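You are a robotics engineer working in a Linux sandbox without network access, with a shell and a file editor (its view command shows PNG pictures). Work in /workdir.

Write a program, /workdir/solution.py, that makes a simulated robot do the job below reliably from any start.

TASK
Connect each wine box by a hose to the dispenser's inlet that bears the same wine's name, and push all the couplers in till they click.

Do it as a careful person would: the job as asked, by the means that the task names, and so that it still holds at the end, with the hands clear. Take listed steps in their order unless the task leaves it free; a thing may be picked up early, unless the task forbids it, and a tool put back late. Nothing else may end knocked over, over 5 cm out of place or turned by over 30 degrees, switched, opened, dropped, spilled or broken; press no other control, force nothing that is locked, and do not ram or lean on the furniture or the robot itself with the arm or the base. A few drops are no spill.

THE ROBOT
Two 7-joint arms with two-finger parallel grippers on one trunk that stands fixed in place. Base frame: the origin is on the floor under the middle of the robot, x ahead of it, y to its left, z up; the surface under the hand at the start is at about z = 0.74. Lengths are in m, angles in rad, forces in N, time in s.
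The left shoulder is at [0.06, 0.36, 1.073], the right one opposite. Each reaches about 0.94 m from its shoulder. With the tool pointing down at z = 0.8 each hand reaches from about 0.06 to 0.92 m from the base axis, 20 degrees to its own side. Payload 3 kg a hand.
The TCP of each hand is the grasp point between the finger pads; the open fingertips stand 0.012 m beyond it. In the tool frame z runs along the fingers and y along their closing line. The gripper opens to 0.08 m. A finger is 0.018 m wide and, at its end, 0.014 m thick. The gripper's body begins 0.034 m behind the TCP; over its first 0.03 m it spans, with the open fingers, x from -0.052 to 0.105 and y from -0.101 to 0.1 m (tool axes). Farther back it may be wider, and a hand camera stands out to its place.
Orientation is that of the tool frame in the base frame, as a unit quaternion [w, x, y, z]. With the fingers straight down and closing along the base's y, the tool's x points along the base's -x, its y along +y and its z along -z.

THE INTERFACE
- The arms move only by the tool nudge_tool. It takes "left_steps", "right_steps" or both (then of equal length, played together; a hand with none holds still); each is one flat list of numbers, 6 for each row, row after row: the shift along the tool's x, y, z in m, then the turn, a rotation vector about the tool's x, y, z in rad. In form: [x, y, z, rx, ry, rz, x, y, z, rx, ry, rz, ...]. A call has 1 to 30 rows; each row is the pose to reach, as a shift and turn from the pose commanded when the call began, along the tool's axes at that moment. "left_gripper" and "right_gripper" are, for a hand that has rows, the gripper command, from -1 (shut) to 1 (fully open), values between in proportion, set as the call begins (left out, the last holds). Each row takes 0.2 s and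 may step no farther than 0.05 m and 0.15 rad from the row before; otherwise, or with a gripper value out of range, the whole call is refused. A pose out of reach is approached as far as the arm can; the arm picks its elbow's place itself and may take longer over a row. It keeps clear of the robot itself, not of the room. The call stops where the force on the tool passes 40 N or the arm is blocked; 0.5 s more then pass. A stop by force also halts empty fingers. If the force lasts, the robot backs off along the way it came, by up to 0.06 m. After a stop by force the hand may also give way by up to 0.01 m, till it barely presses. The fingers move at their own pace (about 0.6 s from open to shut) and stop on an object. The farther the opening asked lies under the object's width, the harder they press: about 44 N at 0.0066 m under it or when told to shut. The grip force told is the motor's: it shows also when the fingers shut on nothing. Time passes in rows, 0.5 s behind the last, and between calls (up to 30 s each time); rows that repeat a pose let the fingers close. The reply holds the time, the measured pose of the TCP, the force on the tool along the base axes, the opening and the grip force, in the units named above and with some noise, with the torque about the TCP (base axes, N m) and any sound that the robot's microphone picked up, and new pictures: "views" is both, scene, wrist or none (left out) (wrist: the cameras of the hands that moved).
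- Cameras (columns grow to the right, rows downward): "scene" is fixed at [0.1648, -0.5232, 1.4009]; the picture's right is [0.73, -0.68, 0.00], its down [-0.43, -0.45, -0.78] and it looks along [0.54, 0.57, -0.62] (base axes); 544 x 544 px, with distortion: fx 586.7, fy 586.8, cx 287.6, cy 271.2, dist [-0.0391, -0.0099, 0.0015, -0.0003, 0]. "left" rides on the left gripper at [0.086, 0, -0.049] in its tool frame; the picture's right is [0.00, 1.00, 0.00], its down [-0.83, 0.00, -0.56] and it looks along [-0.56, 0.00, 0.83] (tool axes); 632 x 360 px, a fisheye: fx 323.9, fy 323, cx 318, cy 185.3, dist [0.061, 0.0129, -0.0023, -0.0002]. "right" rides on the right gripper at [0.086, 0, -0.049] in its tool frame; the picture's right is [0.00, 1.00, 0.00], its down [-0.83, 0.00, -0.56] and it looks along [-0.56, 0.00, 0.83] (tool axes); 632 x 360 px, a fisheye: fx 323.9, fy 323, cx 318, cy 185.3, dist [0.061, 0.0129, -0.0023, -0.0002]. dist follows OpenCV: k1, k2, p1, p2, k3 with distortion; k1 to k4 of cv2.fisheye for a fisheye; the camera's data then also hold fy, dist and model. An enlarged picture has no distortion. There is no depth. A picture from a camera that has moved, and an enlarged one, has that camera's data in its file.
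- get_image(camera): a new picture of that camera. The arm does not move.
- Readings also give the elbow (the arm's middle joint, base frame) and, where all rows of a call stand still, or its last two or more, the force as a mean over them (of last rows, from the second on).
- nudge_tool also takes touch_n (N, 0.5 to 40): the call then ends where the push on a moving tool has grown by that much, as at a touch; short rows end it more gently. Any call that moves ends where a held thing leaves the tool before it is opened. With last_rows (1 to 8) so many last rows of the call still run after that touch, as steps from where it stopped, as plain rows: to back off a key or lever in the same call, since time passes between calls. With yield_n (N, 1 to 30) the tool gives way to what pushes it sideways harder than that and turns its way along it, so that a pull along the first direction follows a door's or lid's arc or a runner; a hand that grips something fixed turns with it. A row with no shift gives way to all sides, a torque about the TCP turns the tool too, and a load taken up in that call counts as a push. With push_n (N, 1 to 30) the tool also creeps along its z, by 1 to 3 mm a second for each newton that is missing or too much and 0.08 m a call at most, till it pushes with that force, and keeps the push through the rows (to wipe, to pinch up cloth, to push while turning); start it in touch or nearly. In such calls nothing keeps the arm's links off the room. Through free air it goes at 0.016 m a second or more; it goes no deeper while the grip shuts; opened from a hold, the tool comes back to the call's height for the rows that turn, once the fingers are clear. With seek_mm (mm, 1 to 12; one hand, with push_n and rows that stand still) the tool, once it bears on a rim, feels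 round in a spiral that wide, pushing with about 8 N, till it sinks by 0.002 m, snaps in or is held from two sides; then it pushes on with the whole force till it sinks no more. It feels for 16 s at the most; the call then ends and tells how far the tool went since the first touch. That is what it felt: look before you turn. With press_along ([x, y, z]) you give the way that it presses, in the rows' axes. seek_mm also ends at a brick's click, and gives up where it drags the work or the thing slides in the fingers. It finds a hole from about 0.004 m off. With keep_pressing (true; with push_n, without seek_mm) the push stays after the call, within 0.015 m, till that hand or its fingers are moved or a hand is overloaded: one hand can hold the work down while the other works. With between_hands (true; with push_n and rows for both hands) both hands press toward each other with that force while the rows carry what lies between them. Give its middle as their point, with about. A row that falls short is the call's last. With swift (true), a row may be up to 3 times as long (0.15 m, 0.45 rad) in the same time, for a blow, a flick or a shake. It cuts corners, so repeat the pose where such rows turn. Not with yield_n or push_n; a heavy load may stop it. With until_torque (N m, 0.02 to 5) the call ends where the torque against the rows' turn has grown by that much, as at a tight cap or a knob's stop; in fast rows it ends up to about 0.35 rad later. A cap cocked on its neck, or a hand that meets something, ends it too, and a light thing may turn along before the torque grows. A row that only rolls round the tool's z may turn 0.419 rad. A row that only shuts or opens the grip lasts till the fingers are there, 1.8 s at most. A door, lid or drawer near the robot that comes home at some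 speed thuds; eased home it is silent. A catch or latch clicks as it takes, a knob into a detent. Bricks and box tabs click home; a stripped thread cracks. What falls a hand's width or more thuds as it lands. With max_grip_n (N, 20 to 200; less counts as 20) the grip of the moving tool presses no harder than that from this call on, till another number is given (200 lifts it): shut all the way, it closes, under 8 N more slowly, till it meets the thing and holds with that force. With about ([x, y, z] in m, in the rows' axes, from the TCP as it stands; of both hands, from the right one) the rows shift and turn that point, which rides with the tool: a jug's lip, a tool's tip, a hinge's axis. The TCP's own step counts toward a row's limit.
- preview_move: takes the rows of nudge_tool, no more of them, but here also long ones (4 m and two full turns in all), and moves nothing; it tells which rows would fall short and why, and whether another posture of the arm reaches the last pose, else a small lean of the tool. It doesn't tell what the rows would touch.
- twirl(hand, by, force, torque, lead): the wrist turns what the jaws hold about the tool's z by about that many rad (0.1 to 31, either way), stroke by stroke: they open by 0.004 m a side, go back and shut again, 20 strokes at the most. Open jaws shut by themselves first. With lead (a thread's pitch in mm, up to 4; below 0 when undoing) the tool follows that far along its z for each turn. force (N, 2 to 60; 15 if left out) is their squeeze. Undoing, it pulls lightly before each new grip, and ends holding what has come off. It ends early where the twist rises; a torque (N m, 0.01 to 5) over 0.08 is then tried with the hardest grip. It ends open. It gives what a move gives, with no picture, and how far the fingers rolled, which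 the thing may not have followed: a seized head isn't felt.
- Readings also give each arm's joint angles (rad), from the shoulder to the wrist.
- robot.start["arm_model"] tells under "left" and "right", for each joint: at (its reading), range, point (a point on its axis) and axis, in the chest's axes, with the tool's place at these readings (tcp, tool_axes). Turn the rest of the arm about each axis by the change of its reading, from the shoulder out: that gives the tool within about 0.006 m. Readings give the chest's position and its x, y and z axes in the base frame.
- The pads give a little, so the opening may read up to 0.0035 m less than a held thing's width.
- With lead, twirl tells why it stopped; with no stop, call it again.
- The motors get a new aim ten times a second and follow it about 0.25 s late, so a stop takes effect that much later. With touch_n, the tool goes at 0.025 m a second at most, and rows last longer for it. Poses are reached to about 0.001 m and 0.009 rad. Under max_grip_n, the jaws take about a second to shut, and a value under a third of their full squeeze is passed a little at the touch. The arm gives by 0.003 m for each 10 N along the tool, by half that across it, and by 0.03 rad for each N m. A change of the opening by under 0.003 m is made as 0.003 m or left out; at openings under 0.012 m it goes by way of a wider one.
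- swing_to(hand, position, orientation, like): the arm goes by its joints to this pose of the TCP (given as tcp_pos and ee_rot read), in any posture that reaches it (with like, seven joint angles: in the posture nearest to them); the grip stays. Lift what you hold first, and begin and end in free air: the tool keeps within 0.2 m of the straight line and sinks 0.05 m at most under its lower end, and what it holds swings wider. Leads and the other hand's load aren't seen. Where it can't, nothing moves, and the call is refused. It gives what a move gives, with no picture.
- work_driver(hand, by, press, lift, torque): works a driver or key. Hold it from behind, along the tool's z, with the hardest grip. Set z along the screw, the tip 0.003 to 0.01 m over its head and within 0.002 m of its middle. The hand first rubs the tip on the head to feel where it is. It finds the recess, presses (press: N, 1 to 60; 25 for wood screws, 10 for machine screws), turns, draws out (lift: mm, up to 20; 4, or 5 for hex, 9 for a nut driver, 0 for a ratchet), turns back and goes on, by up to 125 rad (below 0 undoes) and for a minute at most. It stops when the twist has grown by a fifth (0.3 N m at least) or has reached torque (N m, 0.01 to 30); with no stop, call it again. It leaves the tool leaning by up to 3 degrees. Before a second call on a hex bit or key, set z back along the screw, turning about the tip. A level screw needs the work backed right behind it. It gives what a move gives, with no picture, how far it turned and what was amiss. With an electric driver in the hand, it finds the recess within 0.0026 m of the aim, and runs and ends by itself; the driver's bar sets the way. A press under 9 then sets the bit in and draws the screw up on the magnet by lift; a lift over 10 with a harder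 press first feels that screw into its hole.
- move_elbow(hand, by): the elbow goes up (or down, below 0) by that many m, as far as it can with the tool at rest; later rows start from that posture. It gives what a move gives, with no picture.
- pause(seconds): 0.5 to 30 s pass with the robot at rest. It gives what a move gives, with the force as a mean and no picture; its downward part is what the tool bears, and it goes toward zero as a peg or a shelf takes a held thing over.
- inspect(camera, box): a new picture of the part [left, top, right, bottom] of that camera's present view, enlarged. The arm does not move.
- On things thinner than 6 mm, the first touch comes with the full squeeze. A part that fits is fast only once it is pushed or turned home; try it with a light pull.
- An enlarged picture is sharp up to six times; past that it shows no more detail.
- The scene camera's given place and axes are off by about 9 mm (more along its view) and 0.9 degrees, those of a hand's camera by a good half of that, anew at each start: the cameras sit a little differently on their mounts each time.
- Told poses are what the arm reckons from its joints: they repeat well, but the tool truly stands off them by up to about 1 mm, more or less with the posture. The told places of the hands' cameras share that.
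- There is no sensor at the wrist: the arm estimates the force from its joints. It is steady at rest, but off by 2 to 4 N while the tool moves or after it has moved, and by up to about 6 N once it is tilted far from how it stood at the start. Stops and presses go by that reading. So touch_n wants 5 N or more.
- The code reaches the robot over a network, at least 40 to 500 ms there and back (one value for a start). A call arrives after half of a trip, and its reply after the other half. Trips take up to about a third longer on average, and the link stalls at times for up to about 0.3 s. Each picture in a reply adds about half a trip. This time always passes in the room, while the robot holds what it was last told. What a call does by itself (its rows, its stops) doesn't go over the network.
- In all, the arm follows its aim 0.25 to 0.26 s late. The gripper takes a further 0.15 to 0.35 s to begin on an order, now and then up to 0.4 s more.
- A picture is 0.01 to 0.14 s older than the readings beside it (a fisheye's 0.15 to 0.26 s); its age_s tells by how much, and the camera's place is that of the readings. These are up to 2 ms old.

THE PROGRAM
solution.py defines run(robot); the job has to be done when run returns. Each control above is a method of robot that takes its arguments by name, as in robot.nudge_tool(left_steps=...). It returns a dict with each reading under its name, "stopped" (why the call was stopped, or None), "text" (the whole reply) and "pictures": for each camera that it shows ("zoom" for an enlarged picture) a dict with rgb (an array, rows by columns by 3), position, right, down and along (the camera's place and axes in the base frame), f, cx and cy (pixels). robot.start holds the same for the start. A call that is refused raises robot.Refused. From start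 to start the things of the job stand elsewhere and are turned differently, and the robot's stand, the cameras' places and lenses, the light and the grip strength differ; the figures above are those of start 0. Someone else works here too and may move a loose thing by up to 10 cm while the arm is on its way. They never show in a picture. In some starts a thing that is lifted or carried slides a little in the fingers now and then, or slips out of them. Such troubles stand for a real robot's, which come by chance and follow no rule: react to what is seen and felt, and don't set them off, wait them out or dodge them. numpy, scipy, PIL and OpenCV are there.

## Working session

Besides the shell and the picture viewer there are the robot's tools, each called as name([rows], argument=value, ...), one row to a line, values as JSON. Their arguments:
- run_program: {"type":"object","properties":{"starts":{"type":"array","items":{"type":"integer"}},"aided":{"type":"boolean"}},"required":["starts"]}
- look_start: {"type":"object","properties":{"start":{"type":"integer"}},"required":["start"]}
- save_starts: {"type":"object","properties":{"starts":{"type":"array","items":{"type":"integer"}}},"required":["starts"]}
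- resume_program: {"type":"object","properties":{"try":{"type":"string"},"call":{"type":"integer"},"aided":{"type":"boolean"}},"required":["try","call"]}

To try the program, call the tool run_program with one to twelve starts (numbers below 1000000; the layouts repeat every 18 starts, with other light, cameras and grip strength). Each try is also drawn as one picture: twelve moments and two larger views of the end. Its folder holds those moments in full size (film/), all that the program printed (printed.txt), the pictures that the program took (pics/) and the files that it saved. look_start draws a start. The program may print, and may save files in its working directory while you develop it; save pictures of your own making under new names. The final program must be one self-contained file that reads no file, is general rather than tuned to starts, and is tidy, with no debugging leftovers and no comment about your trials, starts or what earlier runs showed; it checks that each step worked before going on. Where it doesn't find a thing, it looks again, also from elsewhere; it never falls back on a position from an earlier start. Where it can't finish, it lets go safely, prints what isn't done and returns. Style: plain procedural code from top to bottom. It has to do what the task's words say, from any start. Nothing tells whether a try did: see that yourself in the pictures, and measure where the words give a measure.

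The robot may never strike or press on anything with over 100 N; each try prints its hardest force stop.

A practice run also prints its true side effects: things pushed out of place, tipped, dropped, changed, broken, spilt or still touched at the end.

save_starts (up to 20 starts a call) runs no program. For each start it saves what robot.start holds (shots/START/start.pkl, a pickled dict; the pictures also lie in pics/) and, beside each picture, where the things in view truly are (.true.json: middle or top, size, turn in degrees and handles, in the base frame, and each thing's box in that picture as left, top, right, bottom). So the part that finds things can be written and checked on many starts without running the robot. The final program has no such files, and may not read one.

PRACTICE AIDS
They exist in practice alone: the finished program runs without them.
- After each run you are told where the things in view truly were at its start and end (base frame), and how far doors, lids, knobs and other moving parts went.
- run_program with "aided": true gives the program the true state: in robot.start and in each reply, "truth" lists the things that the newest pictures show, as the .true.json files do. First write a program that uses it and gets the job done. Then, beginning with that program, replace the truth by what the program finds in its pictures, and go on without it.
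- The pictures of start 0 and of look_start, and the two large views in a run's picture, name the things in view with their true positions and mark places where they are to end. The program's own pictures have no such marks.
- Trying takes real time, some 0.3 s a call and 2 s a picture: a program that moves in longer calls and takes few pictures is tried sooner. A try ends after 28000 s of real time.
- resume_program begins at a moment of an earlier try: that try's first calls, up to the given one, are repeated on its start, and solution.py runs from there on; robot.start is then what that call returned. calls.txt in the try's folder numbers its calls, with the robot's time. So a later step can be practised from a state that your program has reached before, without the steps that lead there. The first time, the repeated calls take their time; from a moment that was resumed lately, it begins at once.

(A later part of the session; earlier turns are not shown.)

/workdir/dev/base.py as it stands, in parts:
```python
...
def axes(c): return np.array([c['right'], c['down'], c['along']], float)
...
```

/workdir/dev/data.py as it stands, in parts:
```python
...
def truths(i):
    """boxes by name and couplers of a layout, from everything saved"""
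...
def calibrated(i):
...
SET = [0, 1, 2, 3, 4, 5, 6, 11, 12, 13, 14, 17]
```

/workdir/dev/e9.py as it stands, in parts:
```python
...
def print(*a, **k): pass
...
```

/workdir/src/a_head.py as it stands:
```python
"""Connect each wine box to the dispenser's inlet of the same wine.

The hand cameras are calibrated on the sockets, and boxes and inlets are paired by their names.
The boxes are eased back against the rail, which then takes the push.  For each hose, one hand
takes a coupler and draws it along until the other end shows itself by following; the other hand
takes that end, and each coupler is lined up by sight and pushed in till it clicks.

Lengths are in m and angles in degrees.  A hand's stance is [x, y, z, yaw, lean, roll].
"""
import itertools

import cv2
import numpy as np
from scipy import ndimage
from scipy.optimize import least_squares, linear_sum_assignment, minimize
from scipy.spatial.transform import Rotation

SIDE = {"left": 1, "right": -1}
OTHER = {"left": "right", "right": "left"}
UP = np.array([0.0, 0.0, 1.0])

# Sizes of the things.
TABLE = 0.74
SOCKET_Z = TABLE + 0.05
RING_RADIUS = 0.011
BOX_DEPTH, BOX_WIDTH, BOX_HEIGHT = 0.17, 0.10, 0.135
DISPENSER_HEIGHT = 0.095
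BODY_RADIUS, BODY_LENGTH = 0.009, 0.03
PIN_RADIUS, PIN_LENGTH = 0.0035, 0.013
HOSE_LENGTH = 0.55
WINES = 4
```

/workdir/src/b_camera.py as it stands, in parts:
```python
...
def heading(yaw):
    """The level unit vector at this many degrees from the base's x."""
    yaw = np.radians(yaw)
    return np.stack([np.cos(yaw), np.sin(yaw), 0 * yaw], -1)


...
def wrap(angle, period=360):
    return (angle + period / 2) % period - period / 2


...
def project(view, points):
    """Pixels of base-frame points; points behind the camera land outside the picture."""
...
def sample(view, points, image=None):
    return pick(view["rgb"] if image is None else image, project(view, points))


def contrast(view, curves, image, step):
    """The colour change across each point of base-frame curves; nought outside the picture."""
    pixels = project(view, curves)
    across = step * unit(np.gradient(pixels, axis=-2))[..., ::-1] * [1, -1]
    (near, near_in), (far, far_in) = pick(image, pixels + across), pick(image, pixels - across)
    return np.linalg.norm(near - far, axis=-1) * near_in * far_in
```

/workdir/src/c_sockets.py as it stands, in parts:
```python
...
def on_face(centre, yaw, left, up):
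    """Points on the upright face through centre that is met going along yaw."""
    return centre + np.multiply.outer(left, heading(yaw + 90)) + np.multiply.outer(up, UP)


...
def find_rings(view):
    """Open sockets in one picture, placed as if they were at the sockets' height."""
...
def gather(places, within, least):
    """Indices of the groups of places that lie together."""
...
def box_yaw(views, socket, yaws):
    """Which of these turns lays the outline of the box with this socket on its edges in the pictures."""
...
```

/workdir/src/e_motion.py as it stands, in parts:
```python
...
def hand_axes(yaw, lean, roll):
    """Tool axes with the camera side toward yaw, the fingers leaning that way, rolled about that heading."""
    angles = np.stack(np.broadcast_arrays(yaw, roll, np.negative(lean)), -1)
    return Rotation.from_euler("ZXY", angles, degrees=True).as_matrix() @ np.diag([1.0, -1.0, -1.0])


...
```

View /workdir/v/m.png

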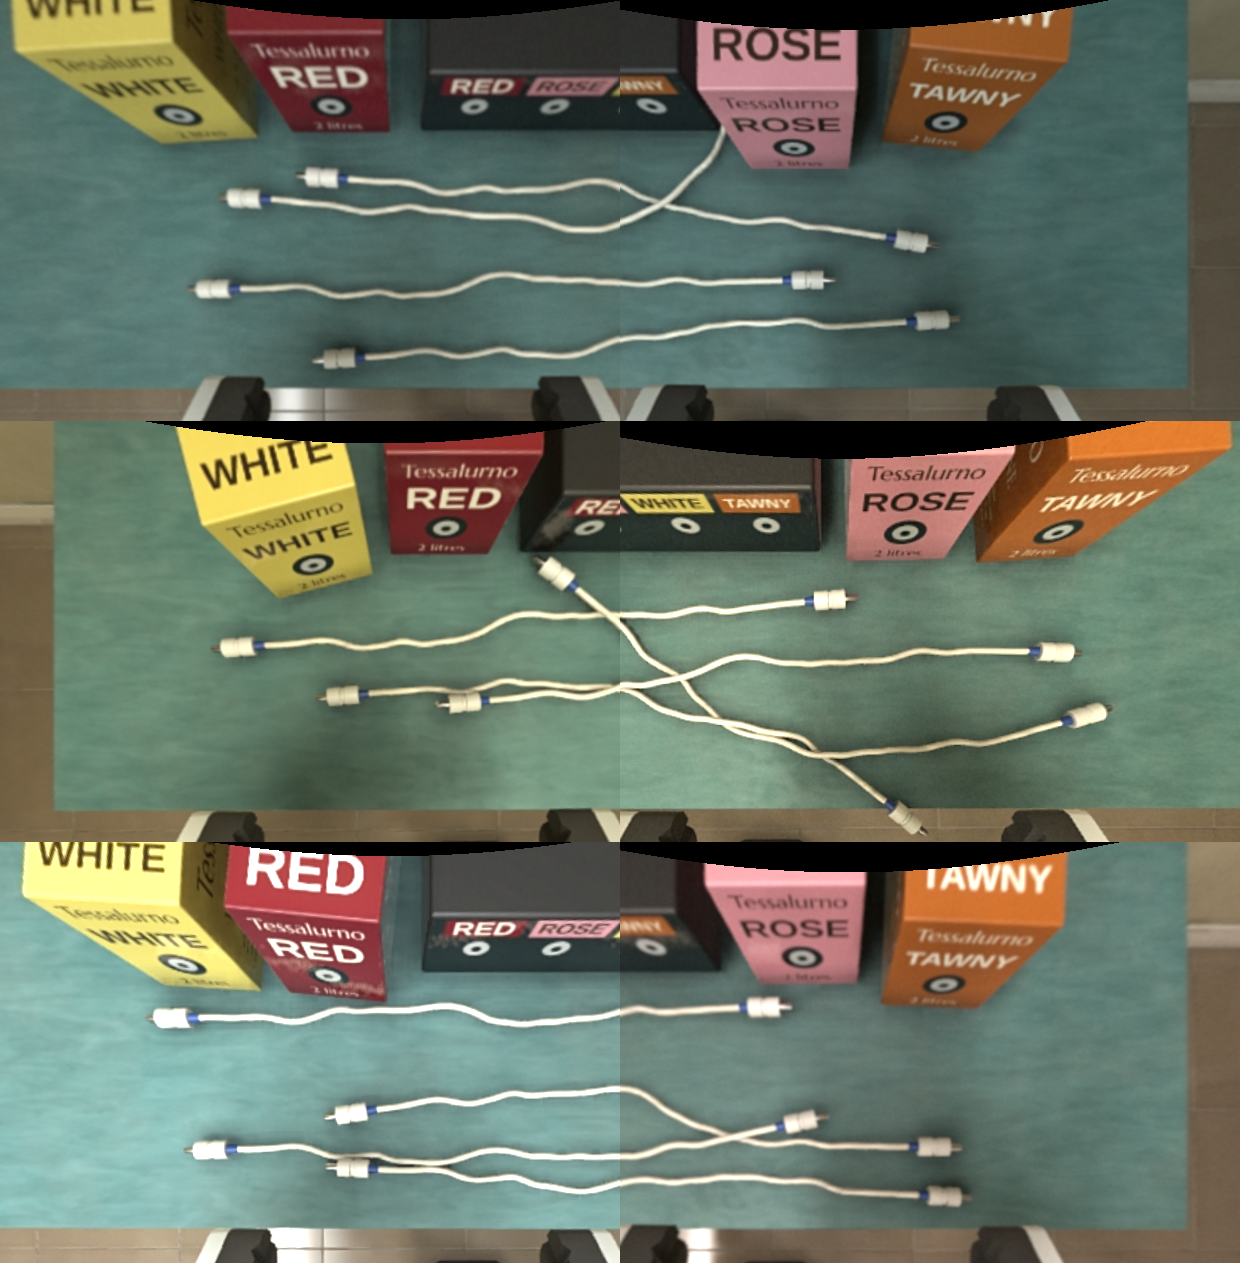

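View /workdir/start0/pics/000_scene.png

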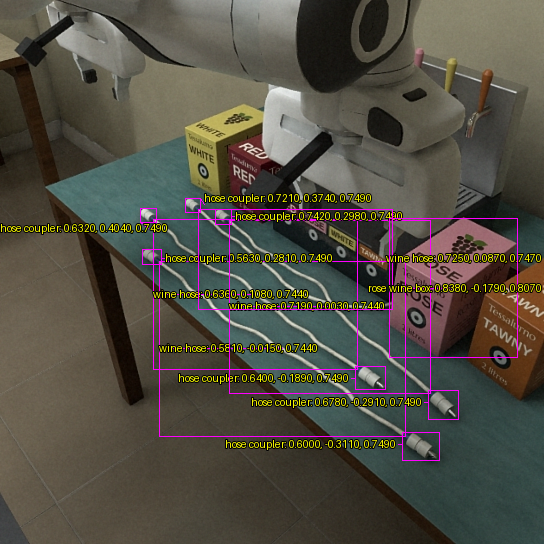

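```bash
cd /workdir; cat > dev/t.py <<'E'
exec(open('/workdir/dev/data.py').read())
seen=set()
for f in glob.glob('/workdir/shots/[03]/pics/*.true.json'):
    for t in json.load(open(f))['things']:
        if t['name'] not in seen: seen.add(t['name']); print({k:v for k,v in t.items() if k!='box'})
for i in range(18):
    B,C=truths(i)
    print(i,' '.join('%d,%d,%d'%(1000*c[0],1000*c[1],wrap(y,180))+('' if abs(c[2]-.749)<.0015 else '^%d'%(1000*c[2]-749)) for c,y in sorted(C,key=lambda c:(c[0][1]<0,-c[0][0]))))
world,views=calibrated(3)
cv2.imwrite('v/m.png',np.hstack([views[8]['rgb'],views[9]['rgb']]).astype(np.uint8)[...,::-1])
E
python3 dev/t.py
```

```text
{'name': 'wine hose', 'centre': [0.586, -0.004, 0.745], 'corners': [[0.595, -0.275, 0.749], [0.595, -0.275, 0.749], [0.599, 0.266, 0.749], [0.599, 0.266, 0.749]], 'top_z': 0.749}
{'name': 'hose coupler', 'centre': [0.602, 0.291, 0.749], 'size': [0.018, 0.018, 0.053], 'yaw': -8.0, 'tilt': 90, 'foot_top_z': [0.738, 0.76]}
{'name': 'tawny wine box', 'centre': [0.817, -0.323, 0.807], 'size': [0.1, 0.17, 0.135], 'yaw': -98.0, 'tilt': 0, 'foot_top_z': [0.74, 0.875]}
{'name': 'rose wine box', 'centre': [0.87, -0.175, 0.807], 'size': [0.1, 0.17, 0.135], 'yaw': -90.0, 'tilt': 0, 'foot_top_z': [0.74, 0.875]}
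0 742,298,-4 721,374,-3 632,404,1 563,281,4 864,-118,80 678,-291,-10 640,-189,1 600,-311,4
1 699,237,-25 645,340,8 584,360,4 565,291,0 749,-199,24 731,-246,8 624,-350,-6 561,-302,0
2 768,66,-48 695,380,4 646,277,5 639,159,5 740,-210,4 688,-432,-2 625,-463,16 524,-284,-39
3 694,408,1 675,337,-1 602,291,-8 575,365,-3 708,-185,1 666,-257,2 648,-216,20 596,-299,2
4 742,447,1 648,270,9 612,409,2 593,269,-3 754,-146,1 640,-182,2 615,-314,0 566,-323,-3
5 728,208,-6 664,182,14 598,296,3 585,207,-1 679,-394,-23 639,-379,-12 628,-296,3 569,-386,-1
6 708,406,2 673,329,-2 664,404,-3 596,302,0 734,-186,2 652,-264,-2 634,-188,-3 591,-291,0
7 708,456,1 689,229,5 612,270,9 575,352,-2 717,-137,1 713,-314,5 652,-361,-2 557,-241,-2
8 742,396,1 678,276,18 641,438,0 579,239,7 750,-196,4 726,-310,1 674,-153,12 650,-350,8
9 757,336,-5 667,296,-1 606,209,3 559,219,0 703,-254,-5 661,-297,-1 632,-383,3 558,-374,0
10 693,331,3 671,408,-2 586,219,9 577,351,2 728,-261,3 682,-367,9 648,-185,-9 602,-241,2
11 741,196,-39 689,367,15 662,289,12 649,420,-1 730,-301,5 657,-377,1 626,-171,-9 565,-189,-31
12 699,403,3 644,362,2 605,440,4 584,281,3 735,-189,3 665,-230,2 644,-152,4 613,-311,3
13 700,400,0 672,327,0 629,336,-1 582,189,-1 705,-193,0 672,-267,0 633,-400,3 568,-251,-27
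14 708,358,-2 681,216,-4 630,259,-5 565,378,0 690,-235,-2 640,-376,-4 581,-332,-5 561,-215,0
15 715,437,0 687,227,-5 634,364,-1 570,296,-1 721,-156,1 633,-364,-5 624,-229,-1 561,-297,-1
16 736,378,0 672,237,-2 591,300,-29 562,420,-1 736,-215,0 654,-356,-2 610,-168,5 568,-280,-1
17 726,341,-1 677,187,2 676,362,-5 595,233,1 712,-252,-1 700,-406,2 628,-229,-5 603,-360,1
```

View /workdir/v/m.png

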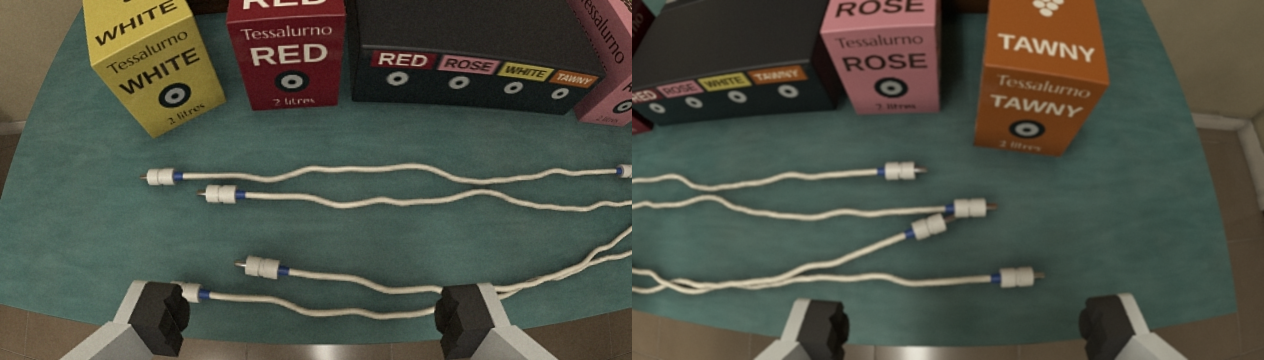

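```bash
cd /workdir; cat > src/d_couplers.py <<'E'


# ---------------------------------------------------------------- couplers

def tints(view):
    """How much paler, bluer and warmer than the table top each pixel is."""
    red, green, blue = np.moveaxis(np.log(view["rgb"] + 8), -1, 0)
    image = np.dstack([red, blue - green, red - green])
    x, y = np.meshgrid(np.arange(0.55, 0.75, 0.005), np.arange(-0.5, 0.5, 0.005))
    values, inside = sample(view, np.stack([x, y, np.full_like(x, TABLE)], -1), image)
    return image - np.median(values[inside] if inside.any() else image.reshape(-1, 3), 0)


def on_table(poses, ahead, left):
    """Points at a lying coupler's height, ahead and to the left of poses [x, y, yaw]."""
    poses = np.asarray(poses, float)[..., None, :]
    points = ahead[:, None] * heading(poses[..., 2]) + left[:, None] * heading(poses[..., 2] + 90)
    return points + poses * [1, 1, 0] + (TABLE + BODY_RADIUS) * UP


def coupler_score(view, image, poses):
    """How much these poses look like a pale body on darker ground with a blue collar behind it."""
    def tint(ahead, left):
        ahead, left = np.meshgrid(ahead, left)
        values, inside = sample(view, on_table(poses, ahead.ravel() / 1000, left.ravel() / 1000), image)
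        return values.mean(-2) * inside.all(-1)[..., None]

    along = np.linspace(-13, 13, 7)
    sides = tint(along, [-7, -4, 4, 7]) - tint(along, [-11, 11])
    ends = tint([-13, 13], [-6, 0, 6]) - tint([-17.5, 17.5], [-6, 6])
    collar = tint([-22, -19], [-2, 2])
    return 2 * sides[..., 0] + ends[..., 0], collar[..., 1]


def find_couplers(view):
    """Poses [x, y, yaw] of the bodies of the couplers that lie on the table; the pin points along yaw."""
    image = tints(view)
    x, y = np.meshgrid(np.arange(0.46, 0.88, 0.002), np.arange(-0.62, 0.62, 0.002), indexing="ij")
    values, inside = sample(view, np.stack([x, y, np.full_like(x, TABLE + BODY_RADIUS)], -1), image)
    blue = ndimage.gaussian_filter(values[..., 1] * inside, 1)
    steps = np.array(list(itertools.product(range(-2, 3), repeat=3)))
    found = []
    for i, j in np.argwhere((blue > 0.15) & (blue == ndimage.maximum_filter(blue, 7))):
        yaws = np.arange(-180, 180, 6.0)
        poses = np.column_stack([[x[i, j], y[i, j]] + 0.02 * heading(yaws)[:, :2], yaws])
        for size in (2, 2, 1, 0.5, 0):
            body, collar = coupler_score(view, image, poses)
            best = np.argmax(body + collar)
            poses = poses[best] + size * steps * [0.0007, 0.0007, 2]
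        found.append([*poses[0], body[best], collar[best]])
    return np.reshape(found, (-1, 5))
E
cat > dev/t.py <<'E'
exec(open('/workdir/dev/data.py').read())
import time
for i in SET:
    world,views=calibrated(i); B,C=truths(i)
    t=time.time(); out=[];bad=[]
    for v in views[-2:]:
        for c in find_couplers(v):
            m=c[:2]+0.0015*heading(c[2])[:2]
            tc,ty=min(C,key=lambda t:np.linalg.norm(t[0][:2]-m))
            d=m-tc[:2]
            if np.linalg.norm(d)<0.01: out.append([1000*d@heading(c[2])[:2],1000*d@heading(c[2]+90)[:2],wrap(c[2]-ty-90,180),c[3],c[4]])
            else: bad.append(c)
    out=np.array(out); bad=np.reshape(bad,(-1,5))
    print(i,'%.1fs'%(time.time()-t),len(out),'mean',out.mean(0).round(1),'max',np.abs(out[:,:3]).max(0).round(1),'min',out[:,3:].min(0).round(2),'bad',len(bad),bad[np.argsort(-bad[:,3])[:2]].round(2).tolist())
E
python3 dev/t.py
```

```text
0 0.2s 8 mean [2.5 0.3 0.5 2.7 0.4] max [7.3 1.1 2. ] min [2.15 0.39] bad 17 [[0.83, 0.12, 86.0, 2.3, 0.18], [0.83, 0.15, -89.0, 2.23, 0.19]]
1 0.3s 9 mean [ 2.5 -0.1  2.4  3.1  0.5] max [9.8 1.1 9. ] min [2.73 0.42] bad 39 [[0.83, 0.09, -87.0, 2.67, 0.08], [0.83, 0.06, 86.0, 2.55, 0.15]]
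2 0.3s 10 mean [3.4 0.5 2.1 2.6 0.5] max [ 8.3  1.4 11. ] min [1.62 0.4 ] bad 26 [[0.84, 0.07, 48.0, 1.64, 0.11], [0.84, 0.2, -101.0, 1.39, 0.19]]
3 0.3s 11 mean [1.7 0.2 2.1 2.7 0.4] max [ 7.3  2.1 27. ] min [1.83 0.29] bad 29 [[0.84, 0.16, -93.0, 2.81, 0.23], [0.84, 0.13, 87.0, 2.68, 0.21]]
4 0.1s 10 mean [ 2.4 -0.1  2.3  2.6  0.4] max [ 9.3  1.7 11. ] min [2.44 0.41] bad 5 [[0.83, 0.15, -87.0, 2.07, 0.17], [0.81, 0.27, -179.0, 1.04, 0.18]]
5 0.3s 11 mean [3.4 0.1 0.8 2.6 0.4] max [9.  3.7 2. ] min [2.   0.33] bad 39 [[0.83, 0.14, -93.0, 2.21, 0.09], [0.88, 0.32, 42.0, 1.65, 0.11]]
6 0.2s 10 mean [2.4 0.2 0.4 2.6 0.4] max [6.9 0.7 2. ] min [2.12 0.33] bad 23 [[0.83, 0.12, 84.0, 2.24, 0.18], [0.83, 0.15, -83.0, 2.18, 0.17]]
11 0.1s 10 mean [ 2.6 -0.2  2.3  2.6  0.5] max [ 9.2  1.1 13. ] min [2.4  0.41] bad 8 [[0.83, 0.26, 68.0, 1.17, 0.14], [0.59, -0.16, 50.0, 1.02, 0.43]]
12 0.2s 10 mean [2.7 0.6 0.3 2.5 0.4] max [5.8 1.6 2. ] min [1.81 0.37] bad 18 [[0.83, 0.16, -88.0, 2.31, 0.16], [0.83, 0.13, 87.0, 2.21, 0.17]]
13 0.2s 10 mean [2.4 0.1 1.5 2.8 0.4] max [9.1 1.1 9. ] min [2.38 0.34] bad 19 [[0.83, 0.12, 88.0, 2.45, 0.16], [0.83, 0.15, -84.0, 2.32, 0.17]]
14 0.2s 11 mean [2.9 0.1 0.1 2.5 0.4] max [7.3 0.9 2. ] min [2.17 0.39] bad 15 [[0.84, 0.13, 90.0, 2.34, 0.15], [0.84, 0.23, -84.0, 2.26, 0.01]]
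17 0.2s 11 mean [ 3.5 -0.1  0.5  2.3  0.5] max [8.2 1.5 3. ] min [1.46 0.43] bad 19 [[0.82, 0.2, 94.0, 1.43, 0.16], [0.81, 0.24, -136.0, 1.14, 0.16]]
```

```bash
cd /workdir; cat > dev/t.py <<'E'
exec(open('/workdir/dev/data.py').read())
out=[];bad=[]
for i in SET:
    world,views=calibrated(i); B,C=truths(i)
    for k,v in enumerate(views[2:]):
        for c in find_couplers(v):
            m=c[:2]+0.0015*heading(c[2])[:2]
            tc,ty=min(C,key=lambda t:np.linalg.norm(t[0][:2]-m))
            d=m-tc[:2]; w=tc-v['place']
            if np.linalg.norm(d)<0.014 and abs(wrap(c[2]-ty-90,180))<35: out.append([k,np.degrees(np.arctan2(w@heading(c[2]),-w[2])),1000*d@heading(c[2])[:2],1000*d@heading(c[2]+90)[:2],wrap(c[2]-ty-90,180),c[3],c[4]])
            elif c[3]>1 and c[4]>.2 and c[0]<.79: bad.append([i,k,*c])
out=np.array(out)
for a in range(-45,70,15):
    o=out[(out[:,1]>=a)&(out[:,1]<a+15)]
    if len(o): print(a,len(o),'mean',o[:,2:].mean(0).round(2),'std',o[:,2:5].std(0).round(1),'min',o[:,5:].min(0).round(2))
print(np.round(bad,2))
E
python3 dev/t.py
```

```text
-45 18 mean [-4.84  0.62  2.94  2.39  0.35] std [1.  1.8 6.4] min [1.83 0.24]
-30 47 mean [-2.68  0.56  1.47  2.54  0.45] std [1.2 2.6 3.8] min [1.48 0.25]
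-15 89 mean [-0.66 -0.2   0.6   2.89  0.47] std [0.8 1.8 3.2] min [1.8  0.34]
0 126 mean [0.75 0.28 1.13 2.85 0.46] std [0.8 1.5 3.9] min [1.52 0.35]
15 100 mean [ 2.6  -0.11  0.93  2.46  0.45] std [1.1 1.6 4. ] min [1.48 0.25]
30 59 mean [ 4.57 -0.58  0.98  2.17  0.44] std [1.7 2.3 3.4] min [1.43 0.31]
45 58 mean [7.24 0.78 1.09 2.05 0.41] std [2.4 2.1 4.3] min [1.01 0.22]
60 1 mean [11.42  3.76 -1.    1.55  0.44] std [0. 0. 0.] min [1.55 0.44]
[[  0.     1.     0.74   0.26 -95.     1.51   0.24]
 [  0.     2.     0.72   0.33 -97.     1.63   0.41]
 [  0.     2.     0.74   0.26 -96.     1.85   0.45]
 [  1.     0.     0.76  -0.21 -57.     2.52   0.38]
 [  1.     1.     0.7    0.25  80.     2.35   0.26]
 [  1.     3.     0.72  -0.21 106.     1.81   0.45]
 [  1.     8.     0.72  -0.21 101.     1.2    0.28]
 [  2.     3.     0.78   0.08  51.     3.4    0.26]
 [  3.     0.     0.63  -0.18 115.     1.38   0.28]
 [  4.     2.     0.75   0.4  -90.     1.7    0.42]
 [  4.     3.     0.75  -0.1   93.     1.57   0.4 ]
 [  4.     4.     0.77   0.28  54.     1.02   0.25]
 [  4.     4.     0.78   0.26 120.     1.04   0.25]
 [  5.     7.     0.57  -0.35  96.     1.13   0.3 ]
 [  6.     2.     0.67   0.29 -98.     1.31   0.47]
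 [  6.     3.     0.73  -0.14 102.     1.77   0.39]
 [  6.     6.     0.74  -0.15  88.     1.1    0.33]
 [  6.     6.     0.79   0.28  97.     1.15   0.22]
 [ 11.     3.     0.58  -0.15  64.     1.44   0.27]
 [ 11.     8.     0.59  -0.16  50.     1.02   0.43]
 [ 12.     0.     0.67  -0.19  92.     1.05   0.26]
 [ 12.     8.     0.67  -0.19  91.     1.03   0.27]
 [ 13.     1.     0.59   0.15 -83.     1.04   0.31]
 [ 14.     0.     0.78   0.29 -40.     1.16   0.28]
 [ 14.     2.     0.71   0.32 -93.     1.77   0.38]
 [ 14.     7.     0.68   0.18 -88.     1.05   0.38]
 [ 14.     8.     0.79   0.32 -78.     1.05   0.25]
 [ 17.     0.     0.64  -0.19  81.     1.34   0.33]
 [ 17.     1.     0.7   -0.37  89.     1.21   0.42]
 [ 17.     3.     0.7   -0.37  94.     1.41   0.46]
 [ 17.     6.     0.72  -0.21  80.     1.01   0.39]]
```

```bash
cd /workdir; python3 - <<'E'
import re
s=open('src/d_couplers.py').read()
old=s[s.index('def coupler_score'):]
new='''def coupler_score(view, image, poses):
    """How much these poses look like a pale body on darker ground, how full it is, and how blue its collar."""
    def tint(ahead, left):
        grid = np.meshgrid(ahead, left)
        values, inside = sample(view, on_table(poses, grid[0].ravel() / 1000, grid[1].ravel() / 1000), image)
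        return (values * inside.all(-1)[..., None, None]).reshape(-1, len(left), len(ahead), 3).mean(2)

    along = np.linspace(-13, 13, 7)
    lines, flanks = tint(along, [-7, -4, 4, 7])[..., 0], tint(along, [-11, 11])[..., 0]
    ends = tint([-13, 13], [-6, 0, 6])[..., 0].mean(1) - tint([-17.5, 17.5], [-6, 6])[..., 0].mean(1)
    collar = tint([-22, -19], [-2, 2])[..., 1].mean(1)
    return 2 * (lines.mean(1) - flanks.mean(1)) + ends + collar, lines.min(1) - flanks.min(1), collar


def find_couplers(view):
    """Poses [x, y, yaw] of the bodies of the couplers in one picture; the pin points along yaw."""
    image = tints(view)
    x, y = np.meshgrid(np.arange(0.46, 0.88, 0.002), np.arange(-0.62, 0.62, 0.002), indexing="ij")
    values, inside = sample(view, np.stack([x, y, np.full_like(x, TABLE + BODY_RADIUS)], -1), image)
    blue = ndimage.gaussian_filter(values[..., 1] * inside, 1)
    steps = np.array(list(itertools.product(range(-2, 3), repeat=3)))
    fits = []
    for i, j in np.argwhere((blue > 0.15) & (blue == ndimage.maximum_filter(blue, 7))):
        yaws = np.arange(-180, 180, 6.0)
        poses = np.column_stack([[x[i, j], y[i, j]] + 0.02 * heading(yaws)[:, :2], yaws])
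        for size in (2, 2, 1, 0.5, 0):
            score, fullness, collar = coupler_score(view, image, poses)
            best = score.argmax()
            poses = poses[best] + size * steps * [0.0007, 0.0007, 2]
        if score[best] > 1.5 and fullness[best] > 0.45 and collar[best] > 0.25:
            fits.append((score[best], poses[0]))
    found = []
    for _, pose in sorted(fits, key=lambda fit: -fit[0]):
        if all(apart(pose, other) > 0.015 for other in found):
            found.append(pose)
    return found


def apart(one, other):
    """The level distance between two places or poses."""
    return np.hypot(one[0] - other[0], one[1] - other[1])


def held_outline():
    """Edges of a held coupler as its hand's camera sees them: ahead of its front, to the left and up."""
    def arc(ahead, radius, first, last):
        turn = np.radians(np.linspace(first, last, 16))
        return np.column_stack([np.linspace(*np.broadcast_to(ahead, 2), 16), radius * np.sin(turn), radius * np.cos(turn)])

    rim = [arc(0, BODY_RADIUS, *span) for span in ((-80, 0), (0, 80), (95, 150), (-150, -95))]
    flanks = [arc((-0.001, -0.008), BODY_RADIUS, turn, turn) for turn in (-84.7, 84.7)]
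    pin = [arc(PIN_LENGTH, 0.0024, -60, 60)] + [arc((0.004, 0.01), PIN_RADIUS, turn, turn) for turn in (-88, 88)]
    groove = [arc(ahead, BODY_RADIUS, -50, 50) for ahead in (-0.012, -0.017)]
    return np.array(rim + flanks + pin + groove)


def fit_held(view, place, axes):
    """The held coupler's tip and direction in the tool's axes, and how well that fits the picture."""
    level = hand_axes(0, LEAN, 0).T
    outline = held_outline()

    def seat(offsets):
        turn = Rotation.from_euler("yz", offsets[..., 3:] * [-1, 1], degrees=True).as_matrix()
        middle = (offsets[..., :3] / 1000 + [GRIP_BACK, 0, -GRIP_RISE]) @ level.T
        return middle + BODY_LENGTH / 2 * (level @ turn)[..., 0], level @ turn

    def misfit(offsets, image, step, thin=1):
        front, frame = seat(offsets)
        curves = front[..., None, None, :] + np.einsum("...ij,cnj->...cni", frame, outline[:, ::thin])
        change = contrast(view, place + curves @ axes.T, image, step)
        return -(change / (change + 15)).mean((-1, -2))

    soft, sharp = (cv2.GaussianBlur(view["rgb"], (0, 0), blur) for blur in (3, 1))
    grid = np.array(list(itertools.product(np.arange(-9, 9.1, 0.5), (-0.6, 0, 0.6), range(-6, 7, 2), range(-18, 19, 3), (-4, 0, 4))))
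    offsets = grid[misfit(grid, soft, 3, 3).argmin()]
    for image, step in ((soft, 3), (sharp, 1)):
        simplex = np.vstack([offsets, offsets + step * np.diag([0.1, 0.1, 0.3, 0.5, 0.3])])
        offsets = minimize(misfit, offsets, (image, step), "Nelder-Mead", options={"initial_simplex": simplex, "xatol": 0.01}).x
    front, frame = seat(offsets)
    return front + PIN_LENGTH * frame[:, 0], frame[:, 0], -misfit(offsets, sharp, 1)
'''
open('src/d_couplers.py','w').write(s.replace(old,new))
s=open('src/a_head.py').read()
s=s.replace("PIN_RADIUS, PIN_LENGTH = 0.0035, 0.013","PIN_RADIUS, PIN_LENGTH = 0.0034, 0.013")
s=s.replace("WINES = 4\n","""WINES = 4

# A coupler is held with the fingers leaning forward, the TCP behind and above its body's middle.
LEAN, GRIP_BACK, GRIP_RISE = 35, 0.0045, 0.0075
""")
open('src/a_head.py','w').write(s)
E
cat > dev/t.py <<'E'
exec(open('/workdir/dev/data.py').read())
bad=[]
for i in SET:
    world,views=calibrated(i); B,C=truths(i); n=[]
    for k,v in enumerate(views[2:]):
        F=find_couplers(v); n.append(len(F))
        for c in F:
            tc,ty=min(C,key=lambda t:apart(t[0],c))
            if not(apart(tc,c)<0.016 and abs(wrap(c[2]-ty-90,180))<35): bad.append([i,k,*c])
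    F=find_couplers(views[-1])+find_couplers(views[-2])
    print(i,n,'missed',[c[:2] for c,_ in C if min(apart(c,f) for f in F)>0.012])
print(np.round(bad,2))
for i in range(18):
    B,C=truths(i)
    print(i,'  '.join('%s %d,%d %+d (%d)'%(n,*(1000*(c-.085*heading(y)))[:2],y,960-1000*(c[0]+.085*np.cos(np.radians(y))+.05*abs(np.sin(np.radians(y))))) for n,(c,y) in sorted(B.items(),key=lambda b:-b[1][0][1])))
E
python3 dev/t.py
```

```text
0 [5, 3, 1, 3, 4, 3, 4, 3, 5, 3] missed [array([ 0.864, -0.118])]
1 [6, 5, 3, 2, 5, 4, 4, 4, 5, 4] missed []
2 [4, 5, 3, 3, 3, 3, 4, 4, 4, 6] missed []
3 [5, 4, 3, 4, 5, 4, 6, 4, 6, 4] missed []
4 [6, 4, 4, 2, 5, 3, 6, 4, 6, 4] missed []
5 [4, 6, 5, 3, 4, 4, 4, 5, 4, 7] missed []
6 [6, 4, 2, 3, 5, 4, 4, 4, 6, 4] missed []
11 [5, 5, 4, 3, 3, 4, 4, 4, 5, 5] missed []
12 [6, 4, 2, 4, 3, 4, 4, 4, 6, 4] missed []
13 [5, 4, 3, 3, 4, 4, 4, 4, 5, 5] missed []
14 [4, 5, 3, 1, 4, 4, 3, 4, 6, 5] missed []
17 [5, 3, 3, 4, 4, 3, 4, 4, 6, 5] missed []
[[   1.      1.      0.7     0.25   80.  ]
 [   1.      4.      0.85    0.15  -40.  ]
 [   2.      3.      0.78    0.08   51.  ]
 [   3.      4.      0.82    0.2   -31.  ]
 [   3.      6.      0.85    0.15  -96.  ]
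 [   3.      6.      0.86    0.11   77.  ]
 [   4.      2.      0.75    0.4   -90.  ]
 [   4.      4.      0.87    0.28 -100.  ]
 [   4.      6.      0.9     0.22   -7.  ]
 [   5.      2.      0.8     0.11  -32.  ]
 [   6.      4.      0.86    0.24  -27.  ]
 [  14.      2.      0.71    0.32  -93.  ]
 [  17.      3.      0.7    -0.37   94.  ]]
0 white 782,412 +4 (4)  red 790,280 +0 (0)  rose 753,-179 +0 (37)  tawny 775,-311 -6 (10)
1 white 750,366 +7 (34)  red 787,234 -1 (2)  rose 773,-214 -1 (16)  tawny 775,-361 -1 (14)
2 white 757,295 +15 (24)  red 790,180 +0 (0)  rose 783,-275 +1 (6)  tawny 783,-407 +4 (3)
3 white 770,389 +30 (17)  red 783,265 +4 (3)  rose 785,-175 +0 (5)  tawny 732,-311 -8 (51)
4 white 775,411 -3 (12)  red 766,284 -6 (19)  rose 781,-187 +0 (9)  tawny 757,-311 -2 (31)
5 white 771,301 +12 (11)  red 765,172 -2 (23)  rose 764,-276 +4 (22)  tawny 790,-410 +0 (0)
6 white 758,400 +6 (27)  red 778,280 +0 (12)  rose 765,-179 +3 (22)  tawny 741,-312 -2 (47)
7 white 782,416 +1 (7)  red 767,284 -1 (22)  rose 790,-180 +0 (0)  tawny 762,-299 +1 (27)
8 white 790,410 +0 (0)  red 768,265 +0 (22)  rose 790,-180 +0 (0)  tawny 762,-311 +0 (28)
9 white 789,360 +2 (0)  red 764,216 +6 (21)  rose 749,-223 -5 (36)  tawny 756,-364 -11 (27)
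10 white 763,414 +4 (23)  red 778,274 +1 (11)  rose 758,-180 +2 (30)  tawny 784,-305 -4 (2)
11 white 773,411 +29 (13)  red 780,275 -3 (7)  rose 783,-174 -5 (2)  tawny 790,-310 +0 (0)
12 white 790,408 +1 (0)  red 776,282 +1 (13)  rose 787,-180 +5 (-1)  tawny 778,-288 -35 (13)
13 white 766,399 +0 (24)  red 790,280 +0 (0)  rose 773,-181 +1 (16)  tawny 758,-316 -18 (24)
14 white 748,403 +1 (41)  red 746,268 +3 (41)  rose 790,-183 -1 (0)  tawny 773,-313 +4 (13)
15 white 759,399 +10 (24)  red 790,280 +0 (0)  rose 776,-186 +6 (9)  tawny 776,-314 -1 (13)
16 white 789,411 +2 (0)  red 753,267 +3 (34)  rose 784,-181 +1 (5)  tawny 781,-320 -4 (5)
17 white 770,348 +17 (12)  red 768,227 +0 (22)  rose 754,-208 -12 (28)  tawny 748,-366 -10 (35)
```

```bash
cd /workdir; cat >> src/c_sockets.py <<'E'


def face_patch(view, socket, half, low, high, pixel=0.0007):
    """The upright face above a socket, seen from the front."""
    left, up = np.meshgrid(np.arange(half, -half, -pixel), np.arange(high, low, -pixel))
    return sample(view, on_face(socket["place"], socket["yaw"], left, up))[0]


def locate_sockets(views):
    """The open sockets in these pictures; a box's socket has colour beside it, an inlet has not."""
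    places = np.reshape([ring for view in views for ring in find_rings(view)], (-1, 3))
    sockets = []
    for group in gather(places, 0.008, 1):
        place = np.median(places[group], 0)
        view = min(views, key=lambda view: np.linalg.norm(project(view, place) - [view["cx"], view["cy"]]))
        ring = sample(view, on_face(place, 0, np.array([-0.007, 0.007]), np.zeros(2)))[0].mean(0)
        face = sample(view, on_face(place, 0, np.array([-0.03, -0.025, 0.025, 0.03]), np.zeros(4)))[0]
        box = np.median(face[:, 0]) > 0.45 * ring[0]
        socket = {"place": place, "box": box, "yaw": box_yaw(views, place, np.arange(-50, 50, 0.5)) if box else 0.0}
        sockets.append({**socket, "view": view, "filled": False, "ratio": np.median(face[:, 0]) / ring[0]})
    return sockets


def name_likeness(box, inlet):
    """How alike the name on a box and that over an inlet are, in their letters and their ground's colour."""
    label = face_patch(inlet["view"], inlet, 0.031, 0.021, 0.038)
    letters = 0
    for scale in np.arange(0.9, 1.65, 0.05):
        front = face_patch(box["view"], box, 0.055, 0.02, 0.06, 0.0007 * scale)
        letters = max(letters, cv2.matchTemplate(front, label, cv2.TM_CCOEFF_NORMED).max())
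    grounds = [np.log(np.median(patch, (0, 1)) + 8) for patch in (label, front)]
    return letters, np.std(grounds[0] - grounds[1])
E
cat > dev/t.py <<'E'
exec(open('/workdir/dev/data.py').read())
for i in SET:
    world,views=calibrated(i)
    S=sorted(locate_sockets(views[-4:]),key=lambda s:-s['place'][1])
    B=[s for s in S if s['box']]; I=[s for s in S if not s['box']]
    if len(B)!=4 or len(I)!=4: print(i,[round(s['ratio'],2) for s in S]); continue
    M=np.array([[name_likeness(b,n) for n in I] for b in [B[1],B[2],B[0],B[3]]])
    off=~np.eye(4,dtype=bool)
    print(i,'ratio %.2f %.2f'%(min(b['ratio'] for b in B),max(b['ratio'] for b in I)),'letters',np.diag(M[...,0]).round(2),M[...,0][off].max().round(2),'colour',np.diag(M[...,1]).round(2),M[...,1][off].min().round(2))
E
python3 dev/t.py
```

```text
0 ratio 0.60 0.21 letters [0.9  0.81 0.78 0.82] 0.54 colour [0.19 0.02 0.03 0.2 ] 0.06
1 ratio 0.59 0.22 letters [0.91 0.86 0.81 0.84] 0.5 colour [0.22 0.02 0.05 0.17] 0.04
2 ratio 0.61 0.32 letters [0.91 0.82 0.88 0.88] 0.49 colour [0.28 0.03 0.06 0.15] 0.07
3 ratio 0.61 0.20 letters [0.89 0.93 0.82 0.83] 0.56 colour [0.21 0.01 0.04 0.16] 0.04
4 ratio 0.61 0.25 letters [0.92 0.9  0.79 0.81] 0.52 colour [0.28 0.05 0.05 0.23] 0.07
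5 ratio 0.58 0.23 letters [0.93 0.67 0.66 0.82] 0.65 colour [0.12 0.01 0.03 0.17] 0.07
6 ratio 0.60 0.21 letters [0.91 0.85 0.77 0.81] 0.54 colour [0.25 0.02 0.03 0.21] 0.07
11 ratio 0.60 0.26 letters [0.94 0.87 0.78 0.83] 0.5 colour [0.17 0.01 0.05 0.17] 0.06
12 ratio 0.61 0.24 letters [0.91 0.78 0.8  0.87] 0.56 colour [0.23 0.01 0.03 0.23] 0.08
13 ratio 0.59 0.22 letters [0.9  0.83 0.8  0.82] 0.51 colour [0.24 0.03 0.05 0.19] 0.07
14 ratio 0.62 0.23 letters [0.91 0.87 0.81 0.83] 0.53 colour [0.1  0.01 0.03 0.17] 0.04
17 ratio 0.65 0.26 letters [0.91 0.84 0.79 0.86] 0.46 colour [0.22 0.07 0.08 0.15] 0.07
```

```bash
cd /workdir; python3 - <<'E'
s=open('src/c_sockets.py').read()
s=s[:s.index('def face_patch')]+'''def face_yaw(view, socket):
    """The turn of a socket's face, from the line that it stands on, seen from close by."""
    yaws, offsets = socket["yaw"] + np.arange(-6, 6.1, 0.25), np.arange(-0.006, 0.0061, 0.0002)
    feet = socket["place"] + (TABLE - SOCKET_Z) * UP + np.outer(offsets, heading(socket["yaw"]))
    lines = np.array([on_face(feet[:, None], yaw, np.linspace(-0.043, 0.043, 40), np.zeros(40)) for yaw in yaws])
    change = contrast(view, lines, cv2.GaussianBlur(view["rgb"], (0, 0), 0.8), 1)
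    return yaws[(change / (change + 25)).sum(-1).max(-1).argmax()]


def locate_sockets(views):
    """The open sockets in these pictures; a box's socket has a bright face round it, an inlet a dark one."""
    sights = [(view, ring) for view in views for ring in find_rings(view)]
    places = np.reshape([ring for _, ring in sights], (-1, 3))
    sockets = []
    for group in gather(places, 0.008, 1):
        place, seen_in = np.median(places[group], 0), [sights[i][0] for i in group]
        row = on_face(place, 0, np.array([-0.007, 0.007, -0.03, -0.025, 0.025, 0.03]), np.zeros(6))
        colours = np.array([sample(view, row)[0] for view in seen_in])
        box = np.median(colours[:, 2:] / (colours[:, :2].mean(1, keepdims=True) + 1), (0, 1)).max() > 0.47
        yaw = box_yaw(views, place, np.arange(-50, 50, 0.5)) if box else 0.0
        sockets.append({"place": place, "yaw": yaw, "box": box, "filled": False, "views": seen_in})
    return sockets


def name_likeness(box, inlet):
    """How well the letters over an inlet match those on a box."""
    def patch(view, socket, half, low, high, pixel):
        left, up = np.meshgrid(np.arange(half, -half, -pixel), np.arange(high, low, -pixel))
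        return sample(view, on_face(socket["place"], socket["yaw"], left, up))[0]

    labels = [patch(view, inlet, 0.031, 0.021, 0.038, 0.0007) for view in inlet["views"]]
    fronts = [patch(view, box, 0.055, 0.02, 0.06, 0.0007 * scale) for view in box["views"] for scale in np.arange(0.9, 1.65, 0.05)]
    return max(cv2.matchTemplate(front, label, cv2.TM_CCOEFF_NORMED).max() for front in fronts for label in labels)


def pair_by_name(sockets):
    """Each box with its inlet, the left one of the two first."""
    boxes, inlets = [s for s in sockets if s["box"]], [s for s in sockets if not s["box"]]
    likeness = np.array([[name_likeness(box, inlet) for inlet in inlets] for box in boxes])
    pairs = [(boxes[i], inlets[j]) for i, j in zip(*linear_sum_assignment(likeness, maximize=True))]
    return [sorted(pair, key=lambda socket: -socket["place"][1]) for pair in pairs]
'''
open('src/c_sockets.py','w').write(s)
E
cat > dev/t.py <<'E'
exec(open('/workdir/dev/data.py').read())
import time
for i in SET:
    world,views=calibrated(i); t=time.time()
    S=sorted(locate_sockets(views[-4:]),key=lambda s:-s['place'][1])
    B=[s for s in S if s['box']]; I=[s for s in S if not s['box']]
    r=[]
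    for s in S:
        row = on_face(s['place'], 0, np.array([-0.007, 0.007, -0.03, -0.025, 0.025, 0.03]), np.zeros(6))
        colours = np.array([sample(view, row)[0] for view in s['views']])
        r.append(np.median(colours[:, 2:] / (colours[:, :2].mean(1, keepdims=True) + 1), (0, 1)).max())
    M=np.array([[name_likeness(b,n) for n in I] for b in [B[1],B[2],B[0],B[3]]])
    tot=[M[range(4),p].sum() for p in itertools.permutations(range(4))]
    print(i,np.round(r,2),np.diag(M).round(2),'margin %.2f'%(tot[0]-max(tot[1:])),'%.1fs'%(time.time()-t))
E
python3 dev/t.py
```

```text
0 [1.13 0.59 0.23 0.25 0.25 0.24 1.12 0.87] [0.96 0.84 0.92 0.83] margin 0.63 3.2s
1 [1.11 0.6  0.27 0.26 0.26 0.26 1.09 0.86] [0.93 0.88 0.87 0.88] margin 0.73 3.3s
2 [1.09 0.6  0.3  0.25 0.26 0.25 1.13 0.88] [0.93 0.88 0.89 0.95] margin 0.78 3.2s
3 [1.14 0.59 0.26 0.24 0.23 0.23 1.17 0.88] [0.92 0.93 0.83 0.9 ] margin 0.72 3.7s
4 [1.09 0.6  0.25 0.3  0.3  0.32 1.15 0.87] [0.93 0.91 0.84 0.88] margin 0.70 3.2s
5 [1.11 0.63 0.27 0.27 0.27 0.26 1.12 0.88] [0.93 0.86 0.82 0.91] margin 0.53 3.7s
6 [1.12 0.59 0.23 0.26 0.25 0.25 1.12 0.88] [0.93 0.85 0.85 0.82] margin 0.59 3.3s
11 [1.11 0.59 0.27 0.29 0.3  0.31 1.11 0.88] [0.97 0.88 0.83 0.83] margin 0.69 3.2s
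12 [1.12 0.6  0.25 0.27 0.28 0.27 1.11 0.91] [0.95 0.8  0.92 0.87] margin 0.60 3.2s
13 [1.11 0.58 0.24 0.25 0.26 0.25 1.14 0.84] [0.94 0.84 0.9  0.84] margin 0.65 3.1s
14 [1.11 0.6  0.24 0.26 0.26 0.27 1.19 0.87] [0.95 0.87 0.89 0.83] margin 0.65 4.0s
17 [1.09 0.62 0.29 0.28 0.28 0.27 1.   0.9 ] [0.94 0.84 0.83 0.9 ] margin 0.69 3.4s
```

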